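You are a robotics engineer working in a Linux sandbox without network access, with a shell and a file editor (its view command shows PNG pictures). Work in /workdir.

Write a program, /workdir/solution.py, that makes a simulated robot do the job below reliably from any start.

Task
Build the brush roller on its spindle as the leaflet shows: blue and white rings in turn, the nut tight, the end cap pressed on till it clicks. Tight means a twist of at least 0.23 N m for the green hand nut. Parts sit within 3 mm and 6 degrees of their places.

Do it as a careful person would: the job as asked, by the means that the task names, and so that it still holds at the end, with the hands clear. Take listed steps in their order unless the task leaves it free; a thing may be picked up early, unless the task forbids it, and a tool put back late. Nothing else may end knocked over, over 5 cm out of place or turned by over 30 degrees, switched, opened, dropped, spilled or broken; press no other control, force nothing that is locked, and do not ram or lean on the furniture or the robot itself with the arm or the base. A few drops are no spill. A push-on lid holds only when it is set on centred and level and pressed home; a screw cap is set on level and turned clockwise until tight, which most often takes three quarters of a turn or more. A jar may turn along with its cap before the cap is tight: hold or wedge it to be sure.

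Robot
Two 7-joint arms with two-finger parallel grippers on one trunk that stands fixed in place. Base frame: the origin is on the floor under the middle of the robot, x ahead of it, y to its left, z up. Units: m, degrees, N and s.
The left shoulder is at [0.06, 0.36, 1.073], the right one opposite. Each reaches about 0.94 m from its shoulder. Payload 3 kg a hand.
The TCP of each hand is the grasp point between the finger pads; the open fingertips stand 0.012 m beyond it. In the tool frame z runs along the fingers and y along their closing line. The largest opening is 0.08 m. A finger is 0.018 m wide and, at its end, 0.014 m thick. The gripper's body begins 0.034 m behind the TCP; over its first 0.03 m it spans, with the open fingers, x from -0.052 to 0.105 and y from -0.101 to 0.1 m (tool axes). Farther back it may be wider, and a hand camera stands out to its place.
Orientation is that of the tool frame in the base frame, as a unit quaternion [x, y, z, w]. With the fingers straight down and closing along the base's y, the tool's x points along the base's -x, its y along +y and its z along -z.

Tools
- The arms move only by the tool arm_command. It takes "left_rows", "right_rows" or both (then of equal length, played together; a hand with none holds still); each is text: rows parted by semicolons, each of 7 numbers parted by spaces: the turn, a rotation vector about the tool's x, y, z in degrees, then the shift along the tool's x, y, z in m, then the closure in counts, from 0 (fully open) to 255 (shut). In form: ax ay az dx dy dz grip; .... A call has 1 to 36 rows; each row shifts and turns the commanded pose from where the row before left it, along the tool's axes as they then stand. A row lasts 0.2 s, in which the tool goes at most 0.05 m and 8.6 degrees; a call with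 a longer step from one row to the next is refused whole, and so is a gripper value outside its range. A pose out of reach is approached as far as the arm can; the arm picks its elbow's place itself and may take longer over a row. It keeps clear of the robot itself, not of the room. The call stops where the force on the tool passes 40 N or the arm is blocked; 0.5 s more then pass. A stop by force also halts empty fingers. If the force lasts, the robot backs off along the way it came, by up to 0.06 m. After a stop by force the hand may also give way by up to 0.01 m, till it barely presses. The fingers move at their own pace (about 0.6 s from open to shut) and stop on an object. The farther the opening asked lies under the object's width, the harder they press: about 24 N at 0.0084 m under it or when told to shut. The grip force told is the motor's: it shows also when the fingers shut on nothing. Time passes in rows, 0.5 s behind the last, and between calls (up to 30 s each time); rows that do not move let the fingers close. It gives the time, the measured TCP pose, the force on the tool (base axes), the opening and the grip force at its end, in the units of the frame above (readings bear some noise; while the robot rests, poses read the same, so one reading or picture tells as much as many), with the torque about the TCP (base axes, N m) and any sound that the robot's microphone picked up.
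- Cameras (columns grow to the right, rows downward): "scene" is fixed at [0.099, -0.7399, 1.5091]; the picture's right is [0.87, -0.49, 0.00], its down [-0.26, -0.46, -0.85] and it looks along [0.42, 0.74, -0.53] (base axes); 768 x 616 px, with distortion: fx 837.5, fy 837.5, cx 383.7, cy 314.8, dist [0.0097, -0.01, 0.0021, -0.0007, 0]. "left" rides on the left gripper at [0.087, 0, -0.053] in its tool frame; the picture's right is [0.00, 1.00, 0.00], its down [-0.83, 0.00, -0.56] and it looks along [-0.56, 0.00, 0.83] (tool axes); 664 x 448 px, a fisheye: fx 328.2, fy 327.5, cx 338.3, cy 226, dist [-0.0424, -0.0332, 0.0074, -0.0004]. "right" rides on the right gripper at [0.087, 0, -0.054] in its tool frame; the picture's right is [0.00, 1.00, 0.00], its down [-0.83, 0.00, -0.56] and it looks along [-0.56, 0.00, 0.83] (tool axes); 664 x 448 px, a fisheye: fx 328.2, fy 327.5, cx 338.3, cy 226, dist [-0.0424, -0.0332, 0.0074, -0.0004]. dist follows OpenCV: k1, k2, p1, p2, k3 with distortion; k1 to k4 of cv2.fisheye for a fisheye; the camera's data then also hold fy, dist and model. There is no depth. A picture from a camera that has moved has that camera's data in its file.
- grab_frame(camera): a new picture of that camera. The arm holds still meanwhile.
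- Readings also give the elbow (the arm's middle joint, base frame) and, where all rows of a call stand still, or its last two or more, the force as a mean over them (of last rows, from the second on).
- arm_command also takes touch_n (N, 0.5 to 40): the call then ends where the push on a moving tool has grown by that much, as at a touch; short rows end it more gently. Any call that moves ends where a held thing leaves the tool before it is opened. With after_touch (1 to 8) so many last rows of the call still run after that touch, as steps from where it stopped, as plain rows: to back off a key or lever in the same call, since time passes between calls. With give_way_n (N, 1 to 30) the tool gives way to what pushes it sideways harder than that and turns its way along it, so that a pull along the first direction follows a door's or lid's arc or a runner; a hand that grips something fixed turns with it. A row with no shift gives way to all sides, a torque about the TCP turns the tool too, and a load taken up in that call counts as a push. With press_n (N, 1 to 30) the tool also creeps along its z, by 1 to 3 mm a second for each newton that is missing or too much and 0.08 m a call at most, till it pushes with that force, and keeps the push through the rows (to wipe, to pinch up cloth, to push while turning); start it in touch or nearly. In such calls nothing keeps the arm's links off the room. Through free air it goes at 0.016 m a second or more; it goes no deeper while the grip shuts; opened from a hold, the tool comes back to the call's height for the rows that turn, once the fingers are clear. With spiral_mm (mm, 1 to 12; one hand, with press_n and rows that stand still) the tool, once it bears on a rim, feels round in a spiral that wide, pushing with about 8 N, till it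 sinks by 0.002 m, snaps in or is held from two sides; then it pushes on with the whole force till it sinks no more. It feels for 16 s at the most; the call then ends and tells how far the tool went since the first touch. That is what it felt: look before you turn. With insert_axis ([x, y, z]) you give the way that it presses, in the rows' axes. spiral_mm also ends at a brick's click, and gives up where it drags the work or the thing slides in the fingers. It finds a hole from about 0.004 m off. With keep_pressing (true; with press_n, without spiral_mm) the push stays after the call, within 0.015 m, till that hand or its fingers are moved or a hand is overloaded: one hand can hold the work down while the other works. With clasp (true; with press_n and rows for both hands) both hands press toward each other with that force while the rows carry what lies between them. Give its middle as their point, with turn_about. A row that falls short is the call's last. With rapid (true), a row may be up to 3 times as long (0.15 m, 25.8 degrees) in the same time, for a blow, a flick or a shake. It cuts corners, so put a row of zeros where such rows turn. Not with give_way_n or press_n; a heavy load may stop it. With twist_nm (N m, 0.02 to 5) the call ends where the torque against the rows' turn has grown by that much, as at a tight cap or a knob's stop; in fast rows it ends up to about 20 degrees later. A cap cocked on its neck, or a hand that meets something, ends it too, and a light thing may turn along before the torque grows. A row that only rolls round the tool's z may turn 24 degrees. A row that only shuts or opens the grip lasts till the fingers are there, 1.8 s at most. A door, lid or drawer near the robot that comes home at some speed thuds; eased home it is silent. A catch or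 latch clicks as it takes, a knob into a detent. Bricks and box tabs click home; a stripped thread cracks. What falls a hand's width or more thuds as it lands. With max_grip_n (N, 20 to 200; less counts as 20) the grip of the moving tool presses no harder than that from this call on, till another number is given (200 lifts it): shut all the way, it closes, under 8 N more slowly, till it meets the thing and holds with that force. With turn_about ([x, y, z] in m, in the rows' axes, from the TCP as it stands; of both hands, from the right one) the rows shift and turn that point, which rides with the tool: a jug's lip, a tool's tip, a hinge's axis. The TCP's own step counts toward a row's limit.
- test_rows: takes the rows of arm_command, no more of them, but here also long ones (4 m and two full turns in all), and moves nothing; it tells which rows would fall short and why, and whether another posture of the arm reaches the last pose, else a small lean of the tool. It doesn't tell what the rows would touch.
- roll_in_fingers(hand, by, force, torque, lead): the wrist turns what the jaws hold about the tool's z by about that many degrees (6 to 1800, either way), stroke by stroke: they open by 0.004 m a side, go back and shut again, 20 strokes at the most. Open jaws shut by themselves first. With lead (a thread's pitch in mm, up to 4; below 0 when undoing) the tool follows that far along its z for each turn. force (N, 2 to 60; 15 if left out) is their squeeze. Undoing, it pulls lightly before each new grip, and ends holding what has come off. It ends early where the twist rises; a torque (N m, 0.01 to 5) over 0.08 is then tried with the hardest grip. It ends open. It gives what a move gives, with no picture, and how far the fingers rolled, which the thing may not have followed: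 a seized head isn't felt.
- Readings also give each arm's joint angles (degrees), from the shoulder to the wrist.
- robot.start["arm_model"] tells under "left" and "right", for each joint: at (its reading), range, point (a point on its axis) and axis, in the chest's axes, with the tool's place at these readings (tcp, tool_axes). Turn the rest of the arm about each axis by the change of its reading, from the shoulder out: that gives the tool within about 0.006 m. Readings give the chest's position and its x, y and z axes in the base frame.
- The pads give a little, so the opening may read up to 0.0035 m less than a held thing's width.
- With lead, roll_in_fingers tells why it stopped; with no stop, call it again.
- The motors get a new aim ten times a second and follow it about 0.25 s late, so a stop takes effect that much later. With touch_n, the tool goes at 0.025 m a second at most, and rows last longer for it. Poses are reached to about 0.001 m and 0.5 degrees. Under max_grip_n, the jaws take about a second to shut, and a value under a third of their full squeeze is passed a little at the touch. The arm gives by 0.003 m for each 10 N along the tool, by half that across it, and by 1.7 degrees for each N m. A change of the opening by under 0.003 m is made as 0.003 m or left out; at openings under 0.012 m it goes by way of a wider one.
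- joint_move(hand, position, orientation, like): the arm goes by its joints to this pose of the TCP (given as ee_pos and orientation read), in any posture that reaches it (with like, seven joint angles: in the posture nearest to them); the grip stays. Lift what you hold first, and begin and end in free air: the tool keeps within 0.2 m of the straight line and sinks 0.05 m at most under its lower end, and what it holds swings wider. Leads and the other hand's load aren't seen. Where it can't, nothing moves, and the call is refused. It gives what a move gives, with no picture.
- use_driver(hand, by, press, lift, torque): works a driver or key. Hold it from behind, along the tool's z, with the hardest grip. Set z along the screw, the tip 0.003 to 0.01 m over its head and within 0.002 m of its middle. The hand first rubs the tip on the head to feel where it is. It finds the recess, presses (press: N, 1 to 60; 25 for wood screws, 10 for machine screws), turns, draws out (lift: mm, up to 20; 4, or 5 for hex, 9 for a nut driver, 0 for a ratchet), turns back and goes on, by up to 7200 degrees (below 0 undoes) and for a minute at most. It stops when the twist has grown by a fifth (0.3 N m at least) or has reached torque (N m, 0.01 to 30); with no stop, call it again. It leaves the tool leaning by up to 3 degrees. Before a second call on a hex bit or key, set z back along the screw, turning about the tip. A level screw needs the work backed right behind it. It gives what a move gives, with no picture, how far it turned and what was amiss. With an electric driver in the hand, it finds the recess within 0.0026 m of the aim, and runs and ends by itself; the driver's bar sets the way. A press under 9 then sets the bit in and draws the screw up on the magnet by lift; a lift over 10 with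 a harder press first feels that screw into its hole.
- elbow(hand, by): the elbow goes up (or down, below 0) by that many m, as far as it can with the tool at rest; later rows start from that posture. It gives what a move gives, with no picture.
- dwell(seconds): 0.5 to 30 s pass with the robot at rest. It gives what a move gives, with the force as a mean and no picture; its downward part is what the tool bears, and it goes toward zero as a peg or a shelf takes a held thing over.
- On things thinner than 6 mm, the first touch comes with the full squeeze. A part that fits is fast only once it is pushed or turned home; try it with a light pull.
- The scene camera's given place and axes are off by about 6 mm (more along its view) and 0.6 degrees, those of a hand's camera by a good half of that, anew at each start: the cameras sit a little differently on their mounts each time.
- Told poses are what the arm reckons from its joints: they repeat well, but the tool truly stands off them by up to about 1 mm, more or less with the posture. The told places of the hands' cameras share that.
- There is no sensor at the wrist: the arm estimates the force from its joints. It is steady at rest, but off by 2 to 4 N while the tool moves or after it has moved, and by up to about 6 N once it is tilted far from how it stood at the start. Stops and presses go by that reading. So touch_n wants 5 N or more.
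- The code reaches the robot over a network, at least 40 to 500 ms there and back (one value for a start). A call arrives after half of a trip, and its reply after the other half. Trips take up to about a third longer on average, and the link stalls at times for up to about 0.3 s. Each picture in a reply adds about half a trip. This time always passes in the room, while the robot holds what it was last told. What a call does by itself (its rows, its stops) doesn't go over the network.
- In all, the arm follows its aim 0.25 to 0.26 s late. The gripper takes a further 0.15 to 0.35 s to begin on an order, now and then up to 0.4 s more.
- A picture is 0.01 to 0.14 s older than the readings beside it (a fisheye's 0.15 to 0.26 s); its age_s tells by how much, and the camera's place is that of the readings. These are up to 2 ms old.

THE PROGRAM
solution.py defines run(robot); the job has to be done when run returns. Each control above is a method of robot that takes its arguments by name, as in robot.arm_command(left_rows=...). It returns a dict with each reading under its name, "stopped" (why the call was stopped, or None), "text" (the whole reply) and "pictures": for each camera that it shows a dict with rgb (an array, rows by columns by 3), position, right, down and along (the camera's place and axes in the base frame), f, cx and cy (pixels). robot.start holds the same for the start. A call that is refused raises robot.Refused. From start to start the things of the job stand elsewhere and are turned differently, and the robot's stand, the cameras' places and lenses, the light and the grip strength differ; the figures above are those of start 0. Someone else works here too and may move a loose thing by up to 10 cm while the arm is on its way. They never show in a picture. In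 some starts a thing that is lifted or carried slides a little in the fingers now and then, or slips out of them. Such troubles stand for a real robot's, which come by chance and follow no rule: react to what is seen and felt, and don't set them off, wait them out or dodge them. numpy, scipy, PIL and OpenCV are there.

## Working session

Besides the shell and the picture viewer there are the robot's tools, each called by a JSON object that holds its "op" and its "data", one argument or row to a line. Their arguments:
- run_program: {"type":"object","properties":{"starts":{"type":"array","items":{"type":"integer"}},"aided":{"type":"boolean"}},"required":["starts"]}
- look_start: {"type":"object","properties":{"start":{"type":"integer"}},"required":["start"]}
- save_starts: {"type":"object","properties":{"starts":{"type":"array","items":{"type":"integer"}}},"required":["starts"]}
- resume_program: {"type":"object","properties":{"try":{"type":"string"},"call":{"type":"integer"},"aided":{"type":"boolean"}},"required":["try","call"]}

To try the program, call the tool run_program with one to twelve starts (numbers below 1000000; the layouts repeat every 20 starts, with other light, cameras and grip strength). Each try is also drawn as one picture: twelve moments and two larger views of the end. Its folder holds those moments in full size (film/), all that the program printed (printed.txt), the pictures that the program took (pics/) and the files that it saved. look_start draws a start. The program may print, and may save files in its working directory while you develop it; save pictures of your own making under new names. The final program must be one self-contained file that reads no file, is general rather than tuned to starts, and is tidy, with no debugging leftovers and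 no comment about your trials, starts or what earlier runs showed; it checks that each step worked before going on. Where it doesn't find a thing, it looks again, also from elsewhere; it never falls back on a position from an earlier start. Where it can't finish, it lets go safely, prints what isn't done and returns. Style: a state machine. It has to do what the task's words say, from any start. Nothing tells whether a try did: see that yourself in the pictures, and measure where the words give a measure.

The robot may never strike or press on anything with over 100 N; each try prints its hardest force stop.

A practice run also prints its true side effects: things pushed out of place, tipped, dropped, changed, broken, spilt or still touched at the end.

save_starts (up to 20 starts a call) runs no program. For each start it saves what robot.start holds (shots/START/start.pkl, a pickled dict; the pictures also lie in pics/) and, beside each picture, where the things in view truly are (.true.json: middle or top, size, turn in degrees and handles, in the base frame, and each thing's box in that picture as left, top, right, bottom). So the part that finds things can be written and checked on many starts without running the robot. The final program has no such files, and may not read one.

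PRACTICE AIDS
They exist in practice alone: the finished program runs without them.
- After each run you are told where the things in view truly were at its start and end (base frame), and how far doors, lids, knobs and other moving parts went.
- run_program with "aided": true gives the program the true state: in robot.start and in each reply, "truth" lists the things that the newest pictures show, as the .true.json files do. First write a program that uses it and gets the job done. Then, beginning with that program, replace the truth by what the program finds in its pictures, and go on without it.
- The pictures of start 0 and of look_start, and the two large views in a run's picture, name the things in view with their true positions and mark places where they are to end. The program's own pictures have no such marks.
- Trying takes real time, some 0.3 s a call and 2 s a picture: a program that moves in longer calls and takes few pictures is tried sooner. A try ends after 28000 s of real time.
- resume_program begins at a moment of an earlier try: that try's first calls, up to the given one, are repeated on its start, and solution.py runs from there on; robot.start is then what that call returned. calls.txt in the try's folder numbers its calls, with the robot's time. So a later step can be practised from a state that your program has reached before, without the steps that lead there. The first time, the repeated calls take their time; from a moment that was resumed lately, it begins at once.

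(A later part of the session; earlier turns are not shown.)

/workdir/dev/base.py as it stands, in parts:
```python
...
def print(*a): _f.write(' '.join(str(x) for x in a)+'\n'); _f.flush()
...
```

{"op": "run_program", "data": {
  "starts": [200,201,202,203,204,205,206,207,208,209]
}}

```text
start 200: the program ran to its end; ended at 771 s after 436 calls; force stops 0; side effects: none; picture: runs/020_start200/film.png
truly, at the start (base frame, m): yellow drive cog middle [0.801, 0.379, 0.756], turned 89.0 degrees; stiff blue brush ring middle [0.569, 0.275, 0.758], turned -74.0 degrees; orange spacer middle [0.734, 0.416, 0.756], turned -75.0 degrees; soft white brush ring middle [0.584, 0.07, 0.758], turned -168.0 degrees; orange spacer middle [0.524, 0.378, 0.746], turned -8.0 degrees; stiff blue brush ring middle [0.69, 0.26, 0.758], turned -90.0 degrees; orange spacer middle [0.807, 0.085, 0.756], turned -121.0 degrees; soft white brush ring middle [0.581, -0.098, 0.758], turned -22.0 degrees; orange spacer middle [0.784, -0.053, 0.756], turned 80.0 degrees; stiff blue brush ring middle [0.606, 0.378, 0.758], turned -23.0 degrees; black guard disc middle [0.717, -0.057, 0.754], turned 115.0 degrees; brass bush middle [0.825, 0.258, 0.756], turned -131.0 degrees; green hand nut middle [0.775, 0.01, 0.757], turned -90.0 degrees; red end cap middle [0.699, -0.136, 0.757], turned 104.0 degrees; spindle stand middle [0.69, 0.135, 0.861], turned -90.0 degrees; scrubber roller kit board middle [0.69, 0.135, 0.745], turned -90.0 degrees
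truly, at the end (base frame, m): yellow drive cog middle [0.69, 0.136, 0.792], turned 90.0 degrees; stiff blue brush ring middle [0.69, 0.135, 0.917], turned -90.0 degrees; orange spacer middle [0.69, 0.136, 0.875], turned -95.0 degrees; soft white brush ring middle [0.69, 0.135, 0.889], turned -149.0 degrees; orange spacer middle [0.69, 0.135, 0.903], turned -29.0 degrees; stiff blue brush ring middle [0.69, 0.135, 0.806], turned -90.0 degrees; orange spacer middle [0.689, 0.135, 0.82], turned -143.0 degrees; soft white brush ring middle [0.69, 0.135, 0.834], turned 150.0 degrees; orange spacer middle [0.689, 0.135, 0.847], turned 100.0 degrees; stiff blue brush ring middle [0.69, 0.135, 0.861], turned -30.0 degrees; black guard disc middle [0.69, 0.135, 0.929], turned -91.0 degrees; brass bush middle [0.69, 0.135, 0.943], turned 168.0 degrees; green hand nut middle [0.69, 0.135, 0.956], turned -102.0 degrees; red end cap middle [0.69, 0.135, 0.972], turned -95.0 degrees
Step 1: the yellow drive cog is on.
Step 2: the blue brush ring is on.
Step 3: the orange spacer is on.
Step 4: the white brush ring is on.
Step 5: the orange spacer is on.
Step 6: the blue brush ring is on.
Step 7: the orange spacer is on.
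Step 8: the white brush ring is on.
Step 9: the orange spacer is on.
Step 10: the blue brush ring is on.
Step 11: the black guard disc is on.
Step 12: the brass bush is on.
The nut took a twist of 0.42 N m.
Step 13: the green hand nut is on.
The cap clicked.
Step 14: the red end cap is on.
The brush roller is built.

start 201: the program ran to its end; ended at 850 s after 450 calls; force stops 0; side effects: none; picture: runs/020_start201/film.png
truly, at the start (base frame, m): yellow drive cog middle [0.466, 0.154, 0.746], turned -175.0 degrees; stiff blue brush ring middle [0.628, 0.368, 0.757], turned -80.0 degrees; orange spacer middle [0.697, 0.372, 0.753], turned 149.0 degrees; soft white brush ring middle [0.552, -0.09, 0.758], turned -90.0 degrees; orange spacer middle [0.467, 0.331, 0.746], turned 145.0 degrees; stiff blue brush ring middle [0.668, 0.139, 0.758], turned -174.0 degrees; orange spacer middle [0.752, -0.148, 0.756], turned -99.0 degrees; soft white brush ring middle [0.552, -0.175, 0.758], turned -90.0 degrees; orange spacer middle [0.7, -0.165, 0.756], turned -25.0 degrees; stiff blue brush ring middle [0.654, 0.259, 0.758], turned 77.0 degrees; black guard disc middle [0.599, -0.253, 0.754], turned 73.0 degrees; brass bush middle [0.527, 0.14, 0.756], turned 60.0 degrees; green hand nut middle [0.653, -0.075, 0.757], turned -80.0 degrees; red end cap middle [0.766, -0.009, 0.757], turned 104.0 degrees; spindle stand middle [0.64, 0.035, 0.861], turned -90.0 degrees; scrubber roller kit board middle [0.64, 0.035, 0.745], turned -90.0 degrees
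truly, at the end (base frame, m): yellow drive cog middle [0.641, 0.035, 0.792], turned 150.0 degrees; stiff blue brush ring middle [0.641, 0.035, 0.806], turned -150.0 degrees; orange spacer middle [0.64, 0.035, 0.82], turned 43.0 degrees; soft white brush ring middle [0.64, 0.035, 0.889], turned -90.0 degrees; orange spacer middle [0.64, 0.035, 0.847], turned 125.0 degrees; stiff blue brush ring middle [0.641, 0.035, 0.861], turned -151.0 degrees; orange spacer middle [0.641, 0.035, 0.903], turned -80.0 degrees; soft white brush ring middle [0.64, 0.035, 0.834], turned -90.0 degrees; orange spacer middle [0.641, 0.035, 0.875], turned -6.0 degrees; stiff blue brush ring middle [0.641, 0.036, 0.917], turned 30.0 degrees; black guard disc middle [0.641, 0.035, 0.929], turned 90.0 degrees; brass bush middle [0.641, 0.035, 0.943], turned 60.0 degrees; green hand nut middle [0.64, 0.035, 0.956], turned -133.0 degrees; red end cap middle [0.64, 0.035, 0.972], turned 122.0 degrees
Step 1: the yellow drive cog is on.
Step 2: the blue brush ring is on.
Step 3: the orange spacer is on.
Step 4: the white brush ring is on.
Step 5: the orange spacer is on.
Step 6: the blue brush ring is on.
Step 7: the orange spacer is on.
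Step 8: the white brush ring is on.
Step 9: the orange spacer is on.
Step 10: the blue brush ring is on.
Step 11: the black guard disc is on.
Step 12: the brass bush is on.
The nut took a twist of 0.43 N m.
Step 13: the green hand nut is on.
The cap clicked.
Step 14: the red end cap is on.
The brush roller is built.

start 202: the program ran to its end; ended at 817 s after 435 calls; force stops 0; side effects: none; picture: runs/020_start202/film.png
truly, at the start (base frame, m): yellow drive cog middle [0.516, 0.346, 0.746], turned -25.0 degrees; stiff blue brush ring middle [0.696, 0.345, 0.758], turned -139.0 degrees; orange spacer middle [0.593, 0.454, 0.756], turned -32.0 degrees; soft white brush ring middle [0.602, 0.01, 0.758], turned -90.0 degrees; orange spacer middle [0.528, 0.251, 0.746], turned -36.0 degrees; stiff blue brush ring middle [0.693, 0.246, 0.758], turned 93.0 degrees; orange spacer middle [0.664, -0.102, 0.756], turned -48.0 degrees; soft white brush ring middle [0.787, -0.085, 0.758], turned -15.0 degrees; orange spacer middle [0.779, -0.153, 0.756], turned -55.0 degrees; stiff blue brush ring middle [0.82, 0.321, 0.758], turned 77.0 degrees; black guard disc middle [0.703, 0.017, 0.754], turned -108.0 degrees; brass bush middle [0.775, 0.384, 0.756], turned -73.0 degrees; green hand nut middle [0.591, -0.051, 0.757], turned -174.0 degrees; red end cap middle [0.805, 0.049, 0.757], turned 88.0 degrees; spindle stand middle [0.69, 0.135, 0.861], turned -90.0 degrees; scrubber roller kit board middle [0.69, 0.135, 0.745], turned -90.0 degrees
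truly, at the end (base frame, m): yellow drive cog middle [0.689, 0.136, 0.792], turned -29.0 degrees; stiff blue brush ring middle [0.689, 0.135, 0.917], turned -149.0 degrees; orange spacer middle [0.69, 0.136, 0.903], turned -51.0 degrees; soft white brush ring middle [0.69, 0.136, 0.889], turned 91.0 degrees; orange spacer middle [0.689, 0.135, 0.875], turned -35.0 degrees; stiff blue brush ring middle [0.69, 0.135, 0.861], turned 151.0 degrees; orange spacer middle [0.69, 0.136, 0.847], turned 113.0 degrees; soft white brush ring middle [0.689, 0.136, 0.834], turned 31.0 degrees; orange spacer middle [0.689, 0.136, 0.82], turned 67.0 degrees; stiff blue brush ring middle [0.69, 0.136, 0.806], turned 31.0 degrees; black guard disc middle [0.689, 0.136, 0.929], turned -89.0 degrees; brass bush middle [0.69, 0.136, 0.943], turned -92.0 degrees; green hand nut middle [0.689, 0.136, 0.956], turned -68.0 degrees; red end cap middle [0.689, 0.136, 0.973], turned 69.0 degrees
Step 1: the yellow drive cog is on.
Step 2: the blue brush ring is on.
Step 3: the orange spacer is on.
Step 4: the white brush ring is on.
Step 5: the orange spacer is on.
Step 6: the blue brush ring is on.
Step 7: the orange spacer is on.
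Step 8: the white brush ring is on.
Step 9: the orange spacer is on.
Step 10: the blue brush ring is on.
Step 11: the black guard disc is on.
Step 12: the brass bush is on.
The nut took a twist of 0.49 N m.
Step 13: the green hand nut is on.
The cap clicked.
Step 14: the red end cap is on.
The brush roller is built.

start 203: the program ran to its end; ended at 783 s after 437 calls; force stops 0; side effects: none; picture: runs/020_start203/film.png
truly, at the start (base frame, m): yellow drive cog middle [0.751, 0.167, 0.756], turned 93.0 degrees; stiff blue brush ring middle [0.619, 0.426, 0.755], turned 89.0 degrees; orange spacer middle [0.472, 0.391, 0.746], turned -74.0 degrees; soft white brush ring middle [0.577, -0.203, 0.758], turned 79.0 degrees; orange spacer middle [0.495, 0.148, 0.754], turned 3.0 degrees; stiff blue brush ring middle [0.595, 0.202, 0.758], turned -15.0 degrees; orange spacer middle [0.673, -0.206, 0.756], turned -135.0 degrees; soft white brush ring middle [0.551, -0.039, 0.758], turned 31.0 degrees; orange spacer middle [0.665, -0.043, 0.756], turned -21.0 degrees; stiff blue brush ring middle [0.47, 0.3, 0.748], turned -83.0 degrees; black guard disc middle [0.719, -0.113, 0.754], turned -19.0 degrees; brass bush middle [0.526, 0.368, 0.756], turned -115.0 degrees; green hand nut middle [0.742, 0.025, 0.757], turned -157.0 degrees; red end cap middle [0.732, -0.198, 0.757], turned -33.0 degrees; orange towel middle [0.842, -0.369, 0.763], its own corners [[0.818, -0.413, 0.743], [0.951, -0.484, 0.751], [0.955, -0.419, 0.765], [0.705, -0.358, 0.743]], 26% lying open; spindle stand middle [0.64, 0.085, 0.861], turned -90.0 degrees
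truly, at the end (base frame, m): yellow drive cog middle [0.64, 0.086, 0.792], turned 90.0 degrees; stiff blue brush ring middle [0.641, 0.086, 0.806], turned 150.0 degrees; orange spacer middle [0.64, 0.086, 0.875], turned -93.0 degrees; soft white brush ring middle [0.639, 0.085, 0.889], turned 90.0 degrees; orange spacer middle [0.64, 0.085, 0.903], turned -37.0 degrees; stiff blue brush ring middle [0.64, 0.086, 0.861], turned -31.0 degrees; orange spacer middle [0.641, 0.086, 0.82], turned -94.0 degrees; soft white brush ring middle [0.641, 0.085, 0.834], turned 30.0 degrees; orange spacer middle [0.641, 0.085, 0.847], turned -41.0 degrees; stiff blue brush ring middle [0.64, 0.085, 0.917], turned -90.0 degrees; black guard disc middle [0.64, 0.085, 0.929], turned -31.0 degrees; brass bush middle [0.64, 0.086, 0.943], turned -134.0 degrees; green hand nut middle [0.64, 0.085, 0.956], turned -165.0 degrees; red end cap middle [0.64, 0.085, 0.973], turned 48.0 degrees
Step 1: the yellow drive cog is on.
Step 2: the blue brush ring is on.
Step 3: the orange spacer is on.
Step 4: the white brush ring is on.
Step 5: the orange spacer is on.
Step 6: the blue brush ring is on.
Step 7: the orange spacer is on.
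Step 8: the white brush ring is on.
Step 9: the orange spacer is on.
Step 10: the blue brush ring is on.
Step 11: the black guard disc is on.
Step 12: the brass bush is on.
The nut took a twist of 0.41 N m.
Step 13: the green hand nut is on.
The cap clicked.
Step 14: the red end cap is on.
The brush roller is built.

start 204: the program ran to its end; ended at 885 s after 426 calls; force stops 0; side effects: none; picture: runs/020_start204/film.png
truly, at the start (base frame, m): yellow drive cog middle [0.537, 0.3, 0.753], turned -157.0 degrees; stiff blue brush ring middle [0.777, 0.343, 0.758], turned 143.0 degrees; orange spacer middle [0.616, 0.453, 0.756], turned -104.0 degrees; soft white brush ring middle [0.602, -0.085, 0.758], turned 55.0 degrees; orange spacer middle [0.759, 0.421, 0.756], turned -51.0 degrees; stiff blue brush ring middle [0.694, 0.33, 0.758], turned 96.0 degrees; orange spacer middle [0.602, -0.155, 0.756], turned -90.0 degrees; soft white brush ring middle [0.754, -0.117, 0.758], turned -101.0 degrees; orange spacer middle [0.67, -0.155, 0.756], turned -90.0 degrees; stiff blue brush ring middle [0.538, 0.392, 0.755], turned -19.0 degrees; black guard disc middle [0.694, -0.017, 0.754], turned 25.0 degrees; brass bush middle [0.822, 0.235, 0.756], turned 25.0 degrees; green hand nut middle [0.769, -0.022, 0.757], turned 2.0 degrees; red end cap middle [0.677, -0.105, 0.757], turned -161.0 degrees; spindle stand middle [0.69, 0.135, 0.861], turned -90.0 degrees; scrubber roller kit board middle [0.69, 0.135, 0.745], turned -90.0 degrees
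truly, at the end (base frame, m): yellow drive cog middle [0.689, 0.135, 0.792], turned -150.0 degrees; stiff blue brush ring middle [0.69, 0.135, 0.917], turned 150.0 degrees; orange spacer middle [0.69, 0.135, 0.903], turned -124.0 degrees; soft white brush ring middle [0.69, 0.135, 0.889], turned -150.0 degrees; orange spacer middle [0.69, 0.135, 0.875], turned -49.0 degrees; stiff blue brush ring middle [0.69, 0.135, 0.861], turned 90.0 degrees; orange spacer middle [0.69, 0.135, 0.82], turned 33.0 degrees; soft white brush ring middle [0.69, 0.135, 0.834], turned 90.0 degrees; orange spacer middle [0.69, 0.135, 0.847], turned 50.0 degrees; stiff blue brush ring middle [0.69, 0.135, 0.806], turned -30.0 degrees; black guard disc middle [0.69, 0.135, 0.929], turned -150.0 degrees; brass bush middle [0.69, 0.135, 0.943], turned -35.0 degrees; green hand nut middle [0.69, 0.135, 0.956], turned 46.0 degrees; red end cap middle [0.69, 0.135, 0.972], turned -1.0 degrees
Step 1: the yellow drive cog is on.
Step 2: the blue brush ring is on.
Step 3: the orange spacer is on.
Step 4: the white brush ring is on.
Step 5: the orange spacer is on.
Step 6: the blue brush ring is on.
Step 7: the orange spacer is on.
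Step 8: the white brush ring is on.
Step 9: the orange spacer is on.
Step 10: the blue brush ring is on.
Step 11: the black guard disc is on.
Step 12: the brass bush is on.
The nut took a twist of 0.44 N m.
Step 13: the green hand nut is on.
The cap clicked.
Step 14: the red end cap is on.
The brush roller is built.

start 205: the program ran to its end; ended at 797 s after 485 calls; force stops 0; side effects: none; picture: runs/020_start205/film.png
truly, at the start (base frame, m): yellow drive cog middle [0.763, 0.174, 0.756], turned -26.0 degrees; stiff blue brush ring middle [0.47, 0.152, 0.748], turned -119.0 degrees; orange spacer middle [0.745, 0.32, 0.756], turned -81.0 degrees; soft white brush ring middle [0.552, -0.04, 0.758], turned -90.0 degrees; orange spacer middle [0.66, 0.195, 0.756], turned 60.0 degrees; stiff blue brush ring middle [0.558, 0.203, 0.758], turned -104.0 degrees; orange spacer middle [0.538, -0.197, 0.756], turned -32.0 degrees; soft white brush ring middle [0.552, -0.125, 0.758], turned -90.0 degrees; orange spacer middle [0.772, -0.078, 0.756], turned -88.0 degrees; stiff blue brush ring middle [0.669, 0.304, 0.758], turned -117.0 degrees; black guard disc middle [0.65, -0.12, 0.754], turned -178.0 degrees; brass bush middle [0.753, 0.262, 0.756], turned -123.0 degrees; green hand nut middle [0.74, -0.003, 0.757], turned -75.0 degrees; red end cap middle [0.544, 0.073, 0.757], turned 179.0 degrees; spindle stand middle [0.64, 0.085, 0.861], turned -90.0 degrees; scrubber roller kit board middle [0.64, 0.085, 0.745], turned -90.0 degrees
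truly, at the end (base frame, m): yellow drive cog middle [0.64, 0.084, 0.792], turned -31.0 degrees; stiff blue brush ring middle [0.639, 0.084, 0.806], turned -151.0 degrees; orange spacer middle [0.639, 0.084, 0.847], turned -81.0 degrees; soft white brush ring middle [0.64, 0.084, 0.889], turned -91.0 degrees; orange spacer middle [0.64, 0.085, 0.82], turned 79.0 degrees; stiff blue brush ring middle [0.64, 0.084, 0.861], turned -91.0 degrees; orange spacer middle [0.641, 0.084, 0.903], turned -13.0 degrees; soft white brush ring middle [0.64, 0.084, 0.834], turned -91.0 degrees; orange spacer middle [0.64, 0.084, 0.875], turned -69.0 degrees; stiff blue brush ring middle [0.641, 0.084, 0.917], turned -151.0 degrees; black guard disc middle [0.64, 0.084, 0.929], turned -149.0 degrees; brass bush middle [0.64, 0.084, 0.943], turned -144.0 degrees; green hand nut middle [0.64, 0.084, 0.956], turned -88.0 degrees; red end cap middle [0.64, 0.084, 0.972], turned 177.0 degrees
Step 1: the yellow drive cog is on.
Step 2: the blue brush ring is on.
Step 3: the orange spacer is on.
Step 4: the white brush ring is on.
Step 5: the orange spacer is on.
Step 6: the blue brush ring is on.
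Step 7: the orange spacer is on.
Step 8: the white brush ring is on.
Step 9: the orange spacer is on.
Step 10: the blue brush ring is on.
Step 11: the black guard disc is on.
Step 12: the brass bush is on.
The nut took a twist of 0.33 N m.
Step 13: the green hand nut is on.
The cap clicked.
Step 14: the red end cap is on.
The brush roller is built.

start 206: the program ran to its end; ended at 951 s after 431 calls; force stops 0; side effects: none; picture: runs/020_start206/film.png
truly, at the start (base frame, m): yellow drive cog middle [0.66, 0.271, 0.756], turned -79.0 degrees; stiff blue brush ring middle [0.546, 0.219, 0.758], turned 14.0 degrees; orange spacer middle [0.474, 0.103, 0.746], turned -113.0 degrees; soft white brush ring middle [0.747, -0.016, 0.758], turned -12.0 degrees; orange spacer middle [0.774, 0.063, 0.756], turned -94.0 degrees; stiff blue brush ring middle [0.736, 0.236, 0.758], turned 171.0 degrees; orange spacer middle [0.552, -0.305, 0.756], turned -90.0 degrees; soft white brush ring middle [0.546, -0.185, 0.758], turned -81.0 degrees; orange spacer middle [0.664, -0.115, 0.756], turned 55.0 degrees; stiff blue brush ring middle [0.563, 0.107, 0.758], turned 142.0 degrees; black guard disc middle [0.746, -0.193, 0.754], turned 130.0 degrees; brass bush middle [0.711, 0.146, 0.756], turned -147.0 degrees; green hand nut middle [0.662, -0.204, 0.757], turned -115.0 degrees; red end cap middle [0.57, -0.112, 0.757], turned -101.0 degrees; spindle stand middle [0.64, -0.015, 0.861], turned -90.0 degrees; scrubber roller kit board middle [0.64, -0.015, 0.745], turned -90.0 degrees
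truly, at the end (base frame, m): yellow drive cog middle [0.64, -0.014, 0.792], turned -90.0 degrees; stiff blue brush ring middle [0.64, -0.015, 0.806], turned 29.0 degrees; orange spacer middle [0.639, -0.015, 0.875], turned -133.0 degrees; soft white brush ring middle [0.64, -0.015, 0.834], turned -30.0 degrees; orange spacer middle [0.639, -0.015, 0.82], turned -114.0 degrees; stiff blue brush ring middle [0.639, -0.015, 0.917], turned 150.0 degrees; orange spacer middle [0.639, -0.015, 0.903], turned -71.0 degrees; soft white brush ring middle [0.64, -0.015, 0.889], turned -90.0 degrees; orange spacer middle [0.639, -0.015, 0.847], turned 18.0 degrees; stiff blue brush ring middle [0.64, -0.015, 0.861], turned 149.0 degrees; black guard disc middle [0.64, -0.015, 0.929], turned 148.0 degrees; brass bush middle [0.64, -0.014, 0.943], turned -168.0 degrees; green hand nut middle [0.64, -0.015, 0.956], turned -126.0 degrees; red end cap middle [0.64, -0.015, 0.972], turned -102.0 degrees
Step 1: the yellow drive cog is on.
Step 2: the blue brush ring is on.
Step 3: the orange spacer is on.
Step 4: the white brush ring is on.
Step 5: the orange spacer is on.
Step 6: the blue brush ring is on.
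Step 7: the orange spacer is on.
Step 8: the white brush ring is on.
Step 9: the orange spacer is on.
Step 10: the blue brush ring is on.
Step 11: the black guard disc is on.
Step 12: the brass bush is on.
The nut took a twist of 0.42 N m.
Step 13: the green hand nut is on.
The cap clicked.
Step 14: the red end cap is on.
The brush roller is built.

start 207: the program ran to its end; ended at 862 s after 465 calls; force stops 0; side effects: none; picture: runs/020_start207/film.png
truly, at the start (base frame, m): yellow drive cog middle [0.774, 0.15, 0.756], turned 102.0 degrees; stiff blue brush ring middle [0.631, 0.145, 0.758], turned 10.0 degrees; orange spacer middle [0.671, 0.356, 0.756], turned -85.0 degrees; soft white brush ring middle [0.751, -0.197, 0.758], turned 21.0 degrees; orange spacer middle [0.729, 0.301, 0.756], turned 24.0 degrees; stiff blue brush ring middle [0.525, 0.34, 0.758], turned -150.0 degrees; orange spacer middle [0.549, -0.199, 0.756], turned 141.0 degrees; soft white brush ring middle [0.541, -0.105, 0.758], turned 71.0 degrees; orange spacer middle [0.654, -0.217, 0.756], turned 123.0 degrees; stiff blue brush ring middle [0.671, 0.231, 0.758], turned -95.0 degrees; black guard disc middle [0.64, -0.09, 0.754], turned -90.0 degrees; brass bush middle [0.471, 0.139, 0.746], turned 12.0 degrees; green hand nut middle [0.711, -0.122, 0.757], turned -24.0 degrees; red end cap middle [0.731, 0.027, 0.757], turned -81.0 degrees; spindle stand middle [0.64, 0.035, 0.861], turned -90.0 degrees; scrubber roller kit board middle [0.64, 0.035, 0.745], turned -90.0 degrees
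truly, at the end (base frame, m): yellow drive cog middle [0.641, 0.035, 0.792], turned 89.0 degrees; stiff blue brush ring middle [0.64, 0.034, 0.806], turned 29.0 degrees; orange spacer middle [0.641, 0.034, 0.903], turned -104.0 degrees; soft white brush ring middle [0.641, 0.035, 0.834], turned 32.0 degrees; orange spacer middle [0.641, 0.035, 0.847], turned 3.0 degrees; stiff blue brush ring middle [0.641, 0.035, 0.861], turned -150.0 degrees; orange spacer middle [0.641, 0.034, 0.82], turned 169.0 degrees; soft white brush ring middle [0.641, 0.035, 0.889], turned 89.0 degrees; orange spacer middle [0.641, 0.035, 0.875], turned 142.0 degrees; stiff blue brush ring middle [0.641, 0.034, 0.917], turned -91.0 degrees; black guard disc middle [0.641, 0.034, 0.929], turned -92.0 degrees; brass bush middle [0.641, 0.034, 0.943], turned 12.0 degrees; green hand nut middle [0.641, 0.034, 0.956], turned -46.0 degrees; red end cap middle [0.641, 0.034, 0.972], turned 97.0 degrees
Step 1: the yellow drive cog is on.
Step 2: the blue brush ring is on.
Step 3: the orange spacer is on.
Step 4: the white brush ring is on.
Step 5: the orange spacer is on.
Step 6: the blue brush ring is on.
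Step 7: the orange spacer is on.
Step 8: the white brush ring is on.
Step 9: the orange spacer is on.
Step 10: the blue brush ring is on.
Step 11: the black guard disc is on.
Step 12: the brass bush is on.
The nut took a twist of 0.43 N m.
Step 13: the green hand nut is on.
The cap clicked.
Step 14: the red end cap is on.
The brush roller is built.

start 208: the program ran to its end; ended at 947 s after 507 calls; force stops 0; side effects: none; picture: runs/020_start208/film.png
truly, at the start (base frame, m): yellow drive cog middle [0.604, 0.153, 0.756], turned 29.0 degrees; stiff blue brush ring middle [0.468, 0.103, 0.748], turned 92.0 degrees; orange spacer middle [0.576, 0.351, 0.756], turned -99.0 degrees; soft white brush ring middle [0.552, -0.09, 0.758], turned -90.0 degrees; orange spacer middle [0.709, 0.218, 0.756], turned -156.0 degrees; stiff blue brush ring middle [0.466, 0.239, 0.748], turned -121.0 degrees; orange spacer middle [0.758, -0.032, 0.756], turned -170.0 degrees; soft white brush ring middle [0.556, -0.227, 0.758], turned -103.0 degrees; orange spacer middle [0.65, -0.238, 0.756], turned -63.0 degrees; stiff blue brush ring middle [0.593, 0.239, 0.758], turned -124.0 degrees; black guard disc middle [0.64, -0.09, 0.754], turned -90.0 degrees; brass bush middle [0.776, 0.238, 0.756], turned 43.0 degrees; green hand nut middle [0.768, -0.101, 0.757], turned 150.0 degrees; red end cap middle [0.649, -0.151, 0.757], turned -100.0 degrees; spindle stand middle [0.64, 0.035, 0.861], turned -90.0 degrees; scrubber roller kit board middle [0.64, 0.035, 0.745], turned -90.0 degrees
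truly, at the end (base frame, m): yellow drive cog middle [0.64, 0.035, 0.792], turned 29.0 degrees; stiff blue brush ring middle [0.64, 0.034, 0.806], turned 89.0 degrees; orange spacer middle [0.64, 0.035, 0.903], turned -120.0 degrees; soft white brush ring middle [0.64, 0.035, 0.889], turned -91.0 degrees; orange spacer middle [0.64, 0.035, 0.847], turned -177.0 degrees; stiff blue brush ring middle [0.641, 0.035, 0.861], turned -151.0 degrees; orange spacer middle [0.64, 0.035, 0.82], turned -171.0 degrees; soft white brush ring middle [0.641, 0.035, 0.834], turned -91.0 degrees; orange spacer middle [0.64, 0.035, 0.875], turned -44.0 degrees; stiff blue brush ring middle [0.64, 0.035, 0.917], turned -151.0 degrees; black guard disc middle [0.641, 0.035, 0.929], turned -91.0 degrees; brass bush middle [0.639, 0.035, 0.943], turned 22.0 degrees; green hand nut middle [0.64, 0.035, 0.956], turned 131.0 degrees; red end cap middle [0.64, 0.035, 0.973], turned -80.0 degrees
Step 1: the yellow drive cog is on.
Step 2: the blue brush ring is on.
Step 3: the orange spacer is on.
Step 4: the white brush ring is on.
Step 5: the orange spacer is on.
Step 6: the blue brush ring is on.
Step 7: the orange spacer is on.
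The white brush ring slipped from the fingers.
Step 8: the white brush ring is on.
Step 9: the orange spacer is on.
Step 10: the blue brush ring is on.
Step 11: the black guard disc is on.
Step 12: the brass bush is on.
The nut took a twist of 0.41 N m.
Step 13: the green hand nut is on.
The cap clicked.
Step 14: the red end cap is on.
The brush roller is built.

start 209: the program ran to its end; ended at 965 s after 545 calls; force stops 0; side effects: none; picture: runs/020_start209/film.png
truly, at the start (base frame, m): yellow drive cog middle [0.678, 0.287, 0.756], turned 103.0 degrees; stiff blue brush ring middle [0.468, 0.196, 0.748], turned -121.0 degrees; orange spacer middle [0.611, 0.138, 0.756], turned -18.0 degrees; soft white brush ring middle [0.535, -0.053, 0.758], turned -84.0 degrees; orange spacer middle [0.59, 0.194, 0.756], turned 151.0 degrees; stiff blue brush ring middle [0.475, 0.299, 0.753], turned -46.0 degrees; orange spacer middle [0.545, -0.215, 0.756], turned 83.0 degrees; soft white brush ring middle [0.612, -0.18, 0.758], turned 127.0 degrees; orange spacer middle [0.729, -0.203, 0.756], turned -4.0 degrees; stiff blue brush ring middle [0.763, 0.228, 0.758], turned -24.0 degrees; black guard disc middle [0.64, -0.09, 0.754], turned -90.0 degrees; brass bush middle [0.694, 0.19, 0.756], turned 6.0 degrees; green hand nut middle [0.753, -0.087, 0.757], turned -176.0 degrees; red end cap middle [0.79, -0.131, 0.747], turned 66.0 degrees; spindle stand middle [0.64, 0.035, 0.861], turned -90.0 degrees; scrubber roller kit board middle [0.64, 0.035, 0.745], turned -90.0 degrees
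truly, at the end (base frame, m): yellow drive cog middle [0.643, 0.022, 0.792], turned 76.0 degrees; stiff blue brush ring middle [0.642, 0.022, 0.861], turned -166.0 degrees; orange spacer middle [0.643, 0.022, 0.847], turned -56.0 degrees; soft white brush ring middle [0.643, 0.022, 0.834], turned -104.0 degrees; orange spacer middle [0.642, 0.021, 0.903], turned 134.0 degrees; stiff blue brush ring middle [0.643, 0.022, 0.806], turned -104.0 degrees; orange spacer middle [0.643, 0.022, 0.875], turned 86.0 degrees; soft white brush ring middle [0.642, 0.021, 0.889], turned 134.0 degrees; orange spacer middle [0.643, 0.022, 0.82], turned -23.0 degrees; stiff blue brush ring middle [0.642, 0.021, 0.917], turned -46.0 degrees; black guard disc middle [0.643, 0.022, 0.929], turned -105.0 degrees; brass bush middle [0.643, 0.021, 0.943], turned -21.0 degrees; green hand nut middle [0.643, 0.021, 0.956], turned 167.0 degrees; red end cap middle [0.643, 0.021, 0.972], turned -159.0 degrees
The yellow drive cog slipped from the fingers.
Step 1: the yellow drive cog is on.
Step 2: the blue brush ring is on.
Step 3: the orange spacer is on.
Step 4: the white brush ring is on.
The orange spacer slipped from the fingers.
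Step 5: the orange spacer is on.
Step 6: the blue brush ring is on.
Step 7: the orange spacer is on.
Step 8: the white brush ring is on.
Step 9: the orange spacer is on.
Step 10: the blue brush ring is on.
Step 11: the black guard disc is on.
Step 12: the brass bush is on.
The nut took a twist of 0.38 N m.
Step 13: the green hand nut is on.
The cap clicked.
Step 14: the red end cap is on.
The brush roller is built.
```

```bash
cd /workdir/runs/020_start209 && ls && ls pics | wc -l && wc -l calls.txt && head -c 1500 calls.txt; ls film
```

```text
calls.txt
film
film.png
pics
printed.txt
solution.py
252
544 calls.txt
1 1.3 s arm_command
2 3.1 s joint_move
3 4.0 s arm_command
4 5.8 s joint_move
5 6.7 s joint_move
6 9.3 s arm_command
7 9.5 s grab_frame
8 12.6 s arm_command
9 12.8 s grab_frame
10 16.1 s arm_command
11 16.3 s grab_frame
12 19.6 s arm_command
13 19.8 s grab_frame
14 23.2 s arm_command
15 23.3 s grab_frame
16 25.9 s arm_command
17 26.0 s grab_frame
18 29.4 s joint_move
19 30.3 s joint_move
20 33.0 s arm_command
21 33.1 s grab_frame
22 36.3 s arm_command
23 36.5 s grab_frame
24 39.8 s arm_command
25 40.0 s grab_frame
26 43.3 s arm_command
27 43.5 s grab_frame
28 46.8 s arm_command
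29 47.0 s grab_frame
30 49.6 s arm_command
31 49.7 s grab_frame
32 66.2 s joint_move
33 68.2 s joint_move
34 69.5 s arm_command
35 69.6 s grab_frame
36 72.2 s arm_command
37 72.4 s grab_frame
38 74.0 s arm_command
39 74.2 s grab_frame
40 76.8 s arm_command
41 78.7 s arm_command
42 80.1 s arm_command
43 82.2 s arm_command
44 84.3 s joint_move
45 88.0 s dwell
46 89.2 s joint_move
47 90.5 s arm_command
48 90.6 s grab_frame
49 92.9 s joint_move
50 94.1 s arm_command
51 94.4 s grab_frame
52 97.6 s joint_move
53 98.9 s arm_command
54 99.0 s grab_frame
55 102.1 s joint_move
56 103.4 s arm_command
57 103.6 s grab_frame
58 106.0 s arm_command
59 106.2 s grab_frame
60 107.8 s arm_command
61 108.0 s grab_frame
62 110.7 s arm_command
63 112.4 s arm_command
64 114.9 s arm_command
65 116.8 s joint_move
66 118.5 s arm_command
67 118.7 s grab_frame
68 120.2 s arm_command
69 120.4 s grab_frame
70 121.8 s arm_command
7100_0s.png
01_40s.png
02_79s.png
03_117s.png
04_148s.png
05_212s.png
06_263s.png
07_367s.png
08_457s.png
09_689s.png
10_837s.png
11_965s.png
```

View /workdir/runs/020_start209/film.png

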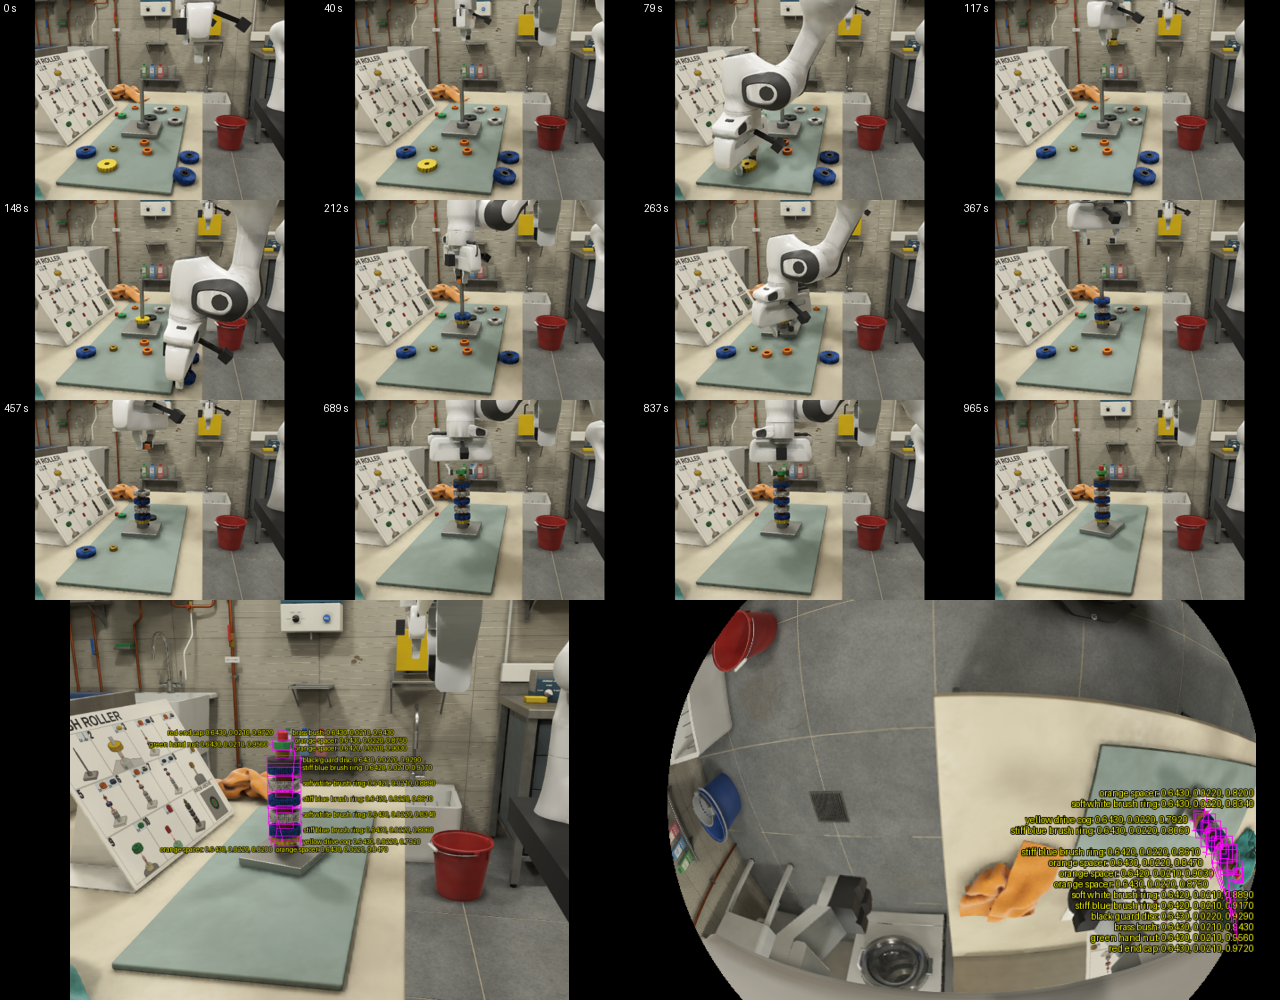

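```bash
cd /workdir/runs/020_start209 && grep -n "roll_in" calls.txt; sed -n '440,544p' calls.txt | awk '{printf "%s:%s:%s  ", $1,$2,$4} END {print ""}'; ls pics | tail -24; cat /workdir/dev/rec.py /workdir/dev/wrap.py; cat /workdir/dev/tw.py
```

```text
429:429 689.1 s roll_in_fingers
430:430 753.5 s roll_in_fingers
431:431 790.8 s roll_in_fingers
440:804.7:arm_command  441:806.2:arm_command  442:807.7:arm_command  443:809.1:arm_command  444:810.6:arm_command  445:812.1:arm_command  446:813.5:arm_command  447:815.1:arm_command  448:816.6:arm_command  449:818.1:arm_command  450:819.6:arm_command  451:821.0:arm_command  452:822.5:arm_command  453:824.0:arm_command  454:825.5:arm_command  455:827.7:arm_command  456:829.2:arm_command  457:830.7:arm_command  458:832.1:arm_command  459:833.6:arm_command  460:835.1:arm_command  461:836.5:arm_command  462:838.0:arm_command  463:839.5:arm_command  464:840.9:arm_command  465:842.4:arm_command  466:843.8:arm_command  467:845.3:arm_command  468:846.8:arm_command  469:848.2:arm_command  470:849.7:arm_command  471:851.1:arm_command  472:852.6:arm_command  473:854.1:arm_command  474:855.6:arm_command  475:857.0:arm_command  476:858.5:arm_command  477:860.0:arm_command  478:861.5:arm_command  479:863.0:arm_command  480:864.4:arm_command  481:865.9:arm_command  482:867.4:arm_command  483:868.8:arm_command  484:870.3:arm_command  485:871.9:arm_command  486:873.8:arm_command  487:875.7:arm_command  488:877.2:arm_command  489:878.7:joint_move  490:880.0:arm_command  491:880.2:grab_frame  492:882.6:joint_move  493:885.5:arm_command  494:885.6:grab_frame  495:889.0:arm_command  496:889.1:grab_frame  497:892.5:arm_command  498:892.7:grab_frame  499:896.0:arm_command  500:896.2:grab_frame  501:899.6:arm_command  502:899.7:grab_frame  503:902.3:arm_command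  504:902.4:grab_frame  505:904.5:joint_move  506:905.8:arm_command  507:905.9:grab_frame  508:910.6:joint_move  509:912.4:arm_command  510:912.6:grab_frame  511:915.0:arm_command  512:915.1:grab_frame  513:916.7:arm_command  514:916.9:grab_frame  515:919.6:arm_command  516:920.8:arm_command  517:923.3:arm_command  518:931.4:arm_command  519:932.8:joint_move  520:934.3:arm_command  521:934.4:grab_frame  522:936.2:arm_command  523:936.4:grab_frame  524:937.9:arm_command  525:938.8:arm_command  526:939.6:arm_command  527:940.7:arm_command  528:942.0:arm_command  529:943.0:arm_command  530:944.6:arm_command  531:947.0:joint_move  532:948.2:arm_command  533:948.4:grab_frame  534:949.7:joint_move  535:951.4:arm_command  536:952.5:arm_command  537:954.6:arm_command  538:957.3:arm_command  539:958.2:arm_command  540:959.7:arm_command  541:961.2:joint_move  542:962.4:arm_command  543:962.6:grab_frame  544:964.9:joint_move  
548_right.json
548_right.png
550_right.json
550_right.png
552_right.json
552_right.png
554_right.json
554_right.png
557_right.json
557_right.png
560_right.json
560_right.png
562_right.json
562_right.png
564_right.json
564_right.png
573_right.json
573_right.png
575_right.json
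575_right.png
585_right.json
585_right.png
595_right.json
595_right.png
import pickle as _pk, os as _os
class Recorder:
    """dev only: wraps the robot, logs calls, saves pictures with truth"""
    def __init__(s,robot):
        s._r=robot; s.start=robot.start; s.Refused=robot.Refused; s.last=robot.start; s.n=0; s.tag=''; s.truth=robot.start.get('truth')
        s.f=open('log.txt','w'); s.pk=open('views.pk','wb')
        _pk.dump({k:v for k,v in robot.start.items() if k!='pictures'},open('start.pk','wb'))
    def log(s,*a): s.f.write(' '.join(str(x) for x in a)+'\n'); s.f.flush()
    def __getattr__(s,name):
        fn=getattr(s._r,name)
        def call(**kw):
            s.n+=1
            try: L=fn(**kw)
            except s.Refused as e:
                s.log(f'#{s.n} {name} REFUSED {e}'); raise
            if name=='grab_frame':
                h=kw['camera']; s.truth=L.get('truth'); pic={k:v for k,v in L['pictures'][h].items() if k!='rgb'}
                rec=dict(n=s.n,tag=s.tag,hand=h,pic=pic,truth=s.truth)
                if h!='scene': rec.update(p=s.last[h+'_ee_pos'],quat=s.last[h+'_orientation'],width=s.last[h+'_width'])
                _pk.dump(rec,s.pk); s.pk.flush(); s.log(f'#{s.n} look {h[0]} {s.tag}')
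            elif 't' in L:
                s.last=L; h=kw.get('hand') or ('left' if 'left_rows' in kw else 'right' if 'right_rows' in kw else 'left')
                e=Rotation.from_matrix(Rotation.from_quat(L[h+'_orientation']).as_matrix()@FINGERS_DOWN.T).as_euler('ZYX',degrees=True)
                o={k:(np.round(v,3).tolist() if not isinstance(v,str) else v) for k,v in kw.items() if 'rows' not in k and k not in('hand','like','position','orientation')}
                x=[l for l in L['text'].split('\n') if not l.startswith(('left_','right_','t:','chest','hardest','stops so','stopped')) and 'joints allow' not in l]
                s.log(f"#{s.n} {L['t']:.0f}s {h[0]} {name[:4] if name!='arm_command' else ''}{o or ''} p={L[h+'_ee_pos']} e={e.round(1).tolist()} F={L[h+'_force']} Mz={L[h+'_moment'][2]} w={L[h+'_width']} g={L[h+'_grasp_force']}",('STOP '+L['stopped'].split('):')[-1].split(';')[0]) if L['stopped'] else '',x or '')
            return L
        return call


# ---- dev only
import time as _time, traceback as _tb
def _r(v,n=1): return np.round(np.asarray(v,float)*1000,n).tolist()
def _near(robot,kind,c):
    T=[t for t in robot.truth or [] if kind in t['name'].replace('brush','') and 'stand' not in t['name'] and 'board' not in t['name']]
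    if not T: return ''
    t=min(T,key=lambda t:np.linalg.norm(np.array(t['centre'])-c)); return f"err={_r(c-np.array(t['centre']))} tilt={t['tilt']}"
def _d(p): return None if p is None else f"{p.kind} {p.centre.round(4).tolist()} tilt={angle(p.axis,UP):.0f} q={p.quality:.2f}"
INJECT={}
def run(robot):
    robot=Recorder(robot); G=globals(); job=Job(robot); log=robot.log
    def spy(name,show):
        f=G[name]
        def g(*a,**k):
            t=_time.time(); x=f(*a,**k); s=show(x,*a)
            if s: log(f'   {name} {_time.time()-t:.1f}s',s)
            return x
        G[name]=g
    spy('identify',lambda x,k,s,v,r:f"{_d(x)} {_near(robot,k,x.centre)}" if x else f'no {k} {s.round(3)}')
    spy('find_on_spindle',lambda x,k,v,r:f"{_d(x)} like={likeness(x,v):.2f} proud={_r(x.centre[2]-x.shape.height/2-r.stand.foot[2]-r.stack)} {_near(robot,k,x.centre)}" if x else 'NONE')
    spy('fit_spindle',lambda x,s,*a:f"{x[0].foot.round(4).tolist()} q={x[1]:.2f} shift={_r(x[0].foot-s.foot)}")
    spy('track_stand',lambda x,v,r:f"{x.foot.round(4).tolist()} yaw={x.yaw:.1f}" if x else 'NONE')
    spy('plan_put_down',lambda g,*a:f'{g.p.round(3)}' if g else 'NONE')
    spy('find_stud',lambda x,*a:'' if x else 'NONE')
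    spy('find_stand',lambda x,v,r:f"{x[0].foot.round(4).tolist()} yaw={x[0].yaw:.1f} q={x[1]:.2f}")
    spy('still_there',lambda x,*a:'' if x else 'GONE')
    spy('fit_part',lambda x,p,v,s,t,fr=None:f"held {_r(x.centre)} d={_r(x.centre-p.centre)} pitch={angle(x.axis,p.axis):.1f} q={x.quality:.2f} {_near(robot,p.kind,x.carried_to(*v[-1].tool).centre)}" if fr is tool_frame else '')
    spy('plan_grasp',lambda g,p,*a:f"{_d(p)} -> "+(f"{g.hand.name} yaw={bearing(g.R[:,1])-90:.0f} lean={np.degrees(np.arctan2(g.R[:,0]@p.axis,-g.R[:,2]@p.axis)):.0f} open={g.opening:.3f} cost={g.cost:.1f} put={g.put_lean}" if g else 'NONE'))
    class Runs(Counter):
        def __setitem__(s,k,v):
            super().__setitem__(k,v); robot.tag=f'{job.step} {ORDER[min(job.step,13)]} {k}'; log('=====',robot.tag,v)
    G['Counter0']=Counter
    class J(Job):
        def __setattr__(s,k,v): object.__setattr__(s,k,Runs() if k=='runs' else v)
    def hooked(name):
        f=getattr(Job,name)
        def g(s):
            r=INJECT['hook'](s,name,s.runs[name]); return r or f(s)
        g.__name__=name; setattr(J,name,g)
    for name in 'survey search choose approach take withdraw shift lost align thread release check tighten press_cap next_part finish ease_on reseat put_back'.split() if INJECT else (): hooked(name)
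    job=J(robot)
    try: job.run()
    except Exception: log(_tb.format_exc()); raise
    finally: log('runs',robot.n,'t',robot.last['t'],'mounts',[_r(h.mount) for h in job.hands])
import sys,glob,re,numpy as np
for run in sorted(sum([glob.glob('/workdir/runs/'+a) for a in sys.argv[1:]],[])):
    L=open(run+'/log.txt').read(); m=re.search(r'nut tighten 1\n(.*?)=====',L,re.S)
    if not m: continue
    ls=m.group(1).split('\n'); i=max(j for j,l in enumerate(ls) if 'roll' in l)
    z=[float(re.search(r'Mz=([-\d.]+)',l).group(1)) for l in ls[i+1:] if 'Mz' in l]; g=max(float(re.search(r' g=([-\d.]+)',l).group(1)) for l in ls[i+1:] if 'Mz' in l)
    idle=np.mean(z[1:5]); print(run[-8:],f'g={g:.0f}','idle',[round(100*(v-idle)) for v in z[1:5]],' '.join(f'{100*(v-idle):.0f}' for v in z[6:]))
```

```bash
cd /workdir && cp solution.py dev/final_020.py && cat > solution.py <<'EOF'
import numpy as np
def run(robot):
    s=robot.start
    print(s['text'][:1500])
    h='right' if np.linalg.norm(np.array(s['right_ee_pos'][:2])-[0.64,0.035])<0.05 else 'left'
    def tr():
        T=robot.grab_frame(camera='scene').get('truth') or []
        return ' '.join(f"{t['name'][:9]} {np.round(t['centre'],4).tolist()} {t.get('turn',t.get('yaw'))} tilt {t.get('tilt')};" for t in T if 'stand' in t['name'] or 'nut' in t['name'] or 'cog' in t['name'])
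    print(robot.grab_frame(camera='scene').get('truth')[0])
    def roll(d,g,rest=0):
        n=int(abs(d)//20)+1
        rows=[f'0 0 {d/n:.4f} 0 0 0 {g}']*n+[f'0 0 0 0 0 0 {g}']*rest
        return robot.arm_command(**{h+'_rows':'; '.join(rows)})
    print(tr())
    for i in range(48):
        r=roll(3,255,3)
        print(i,r[h+'_ee_pos'],r[h+'_force'],r[h+'_moment'],r[h+'_width'],r[h+'_grasp_force'],r['stopped'] or '',tr() if i%2==0 else '')
EOF
```

```text
(no output)
```

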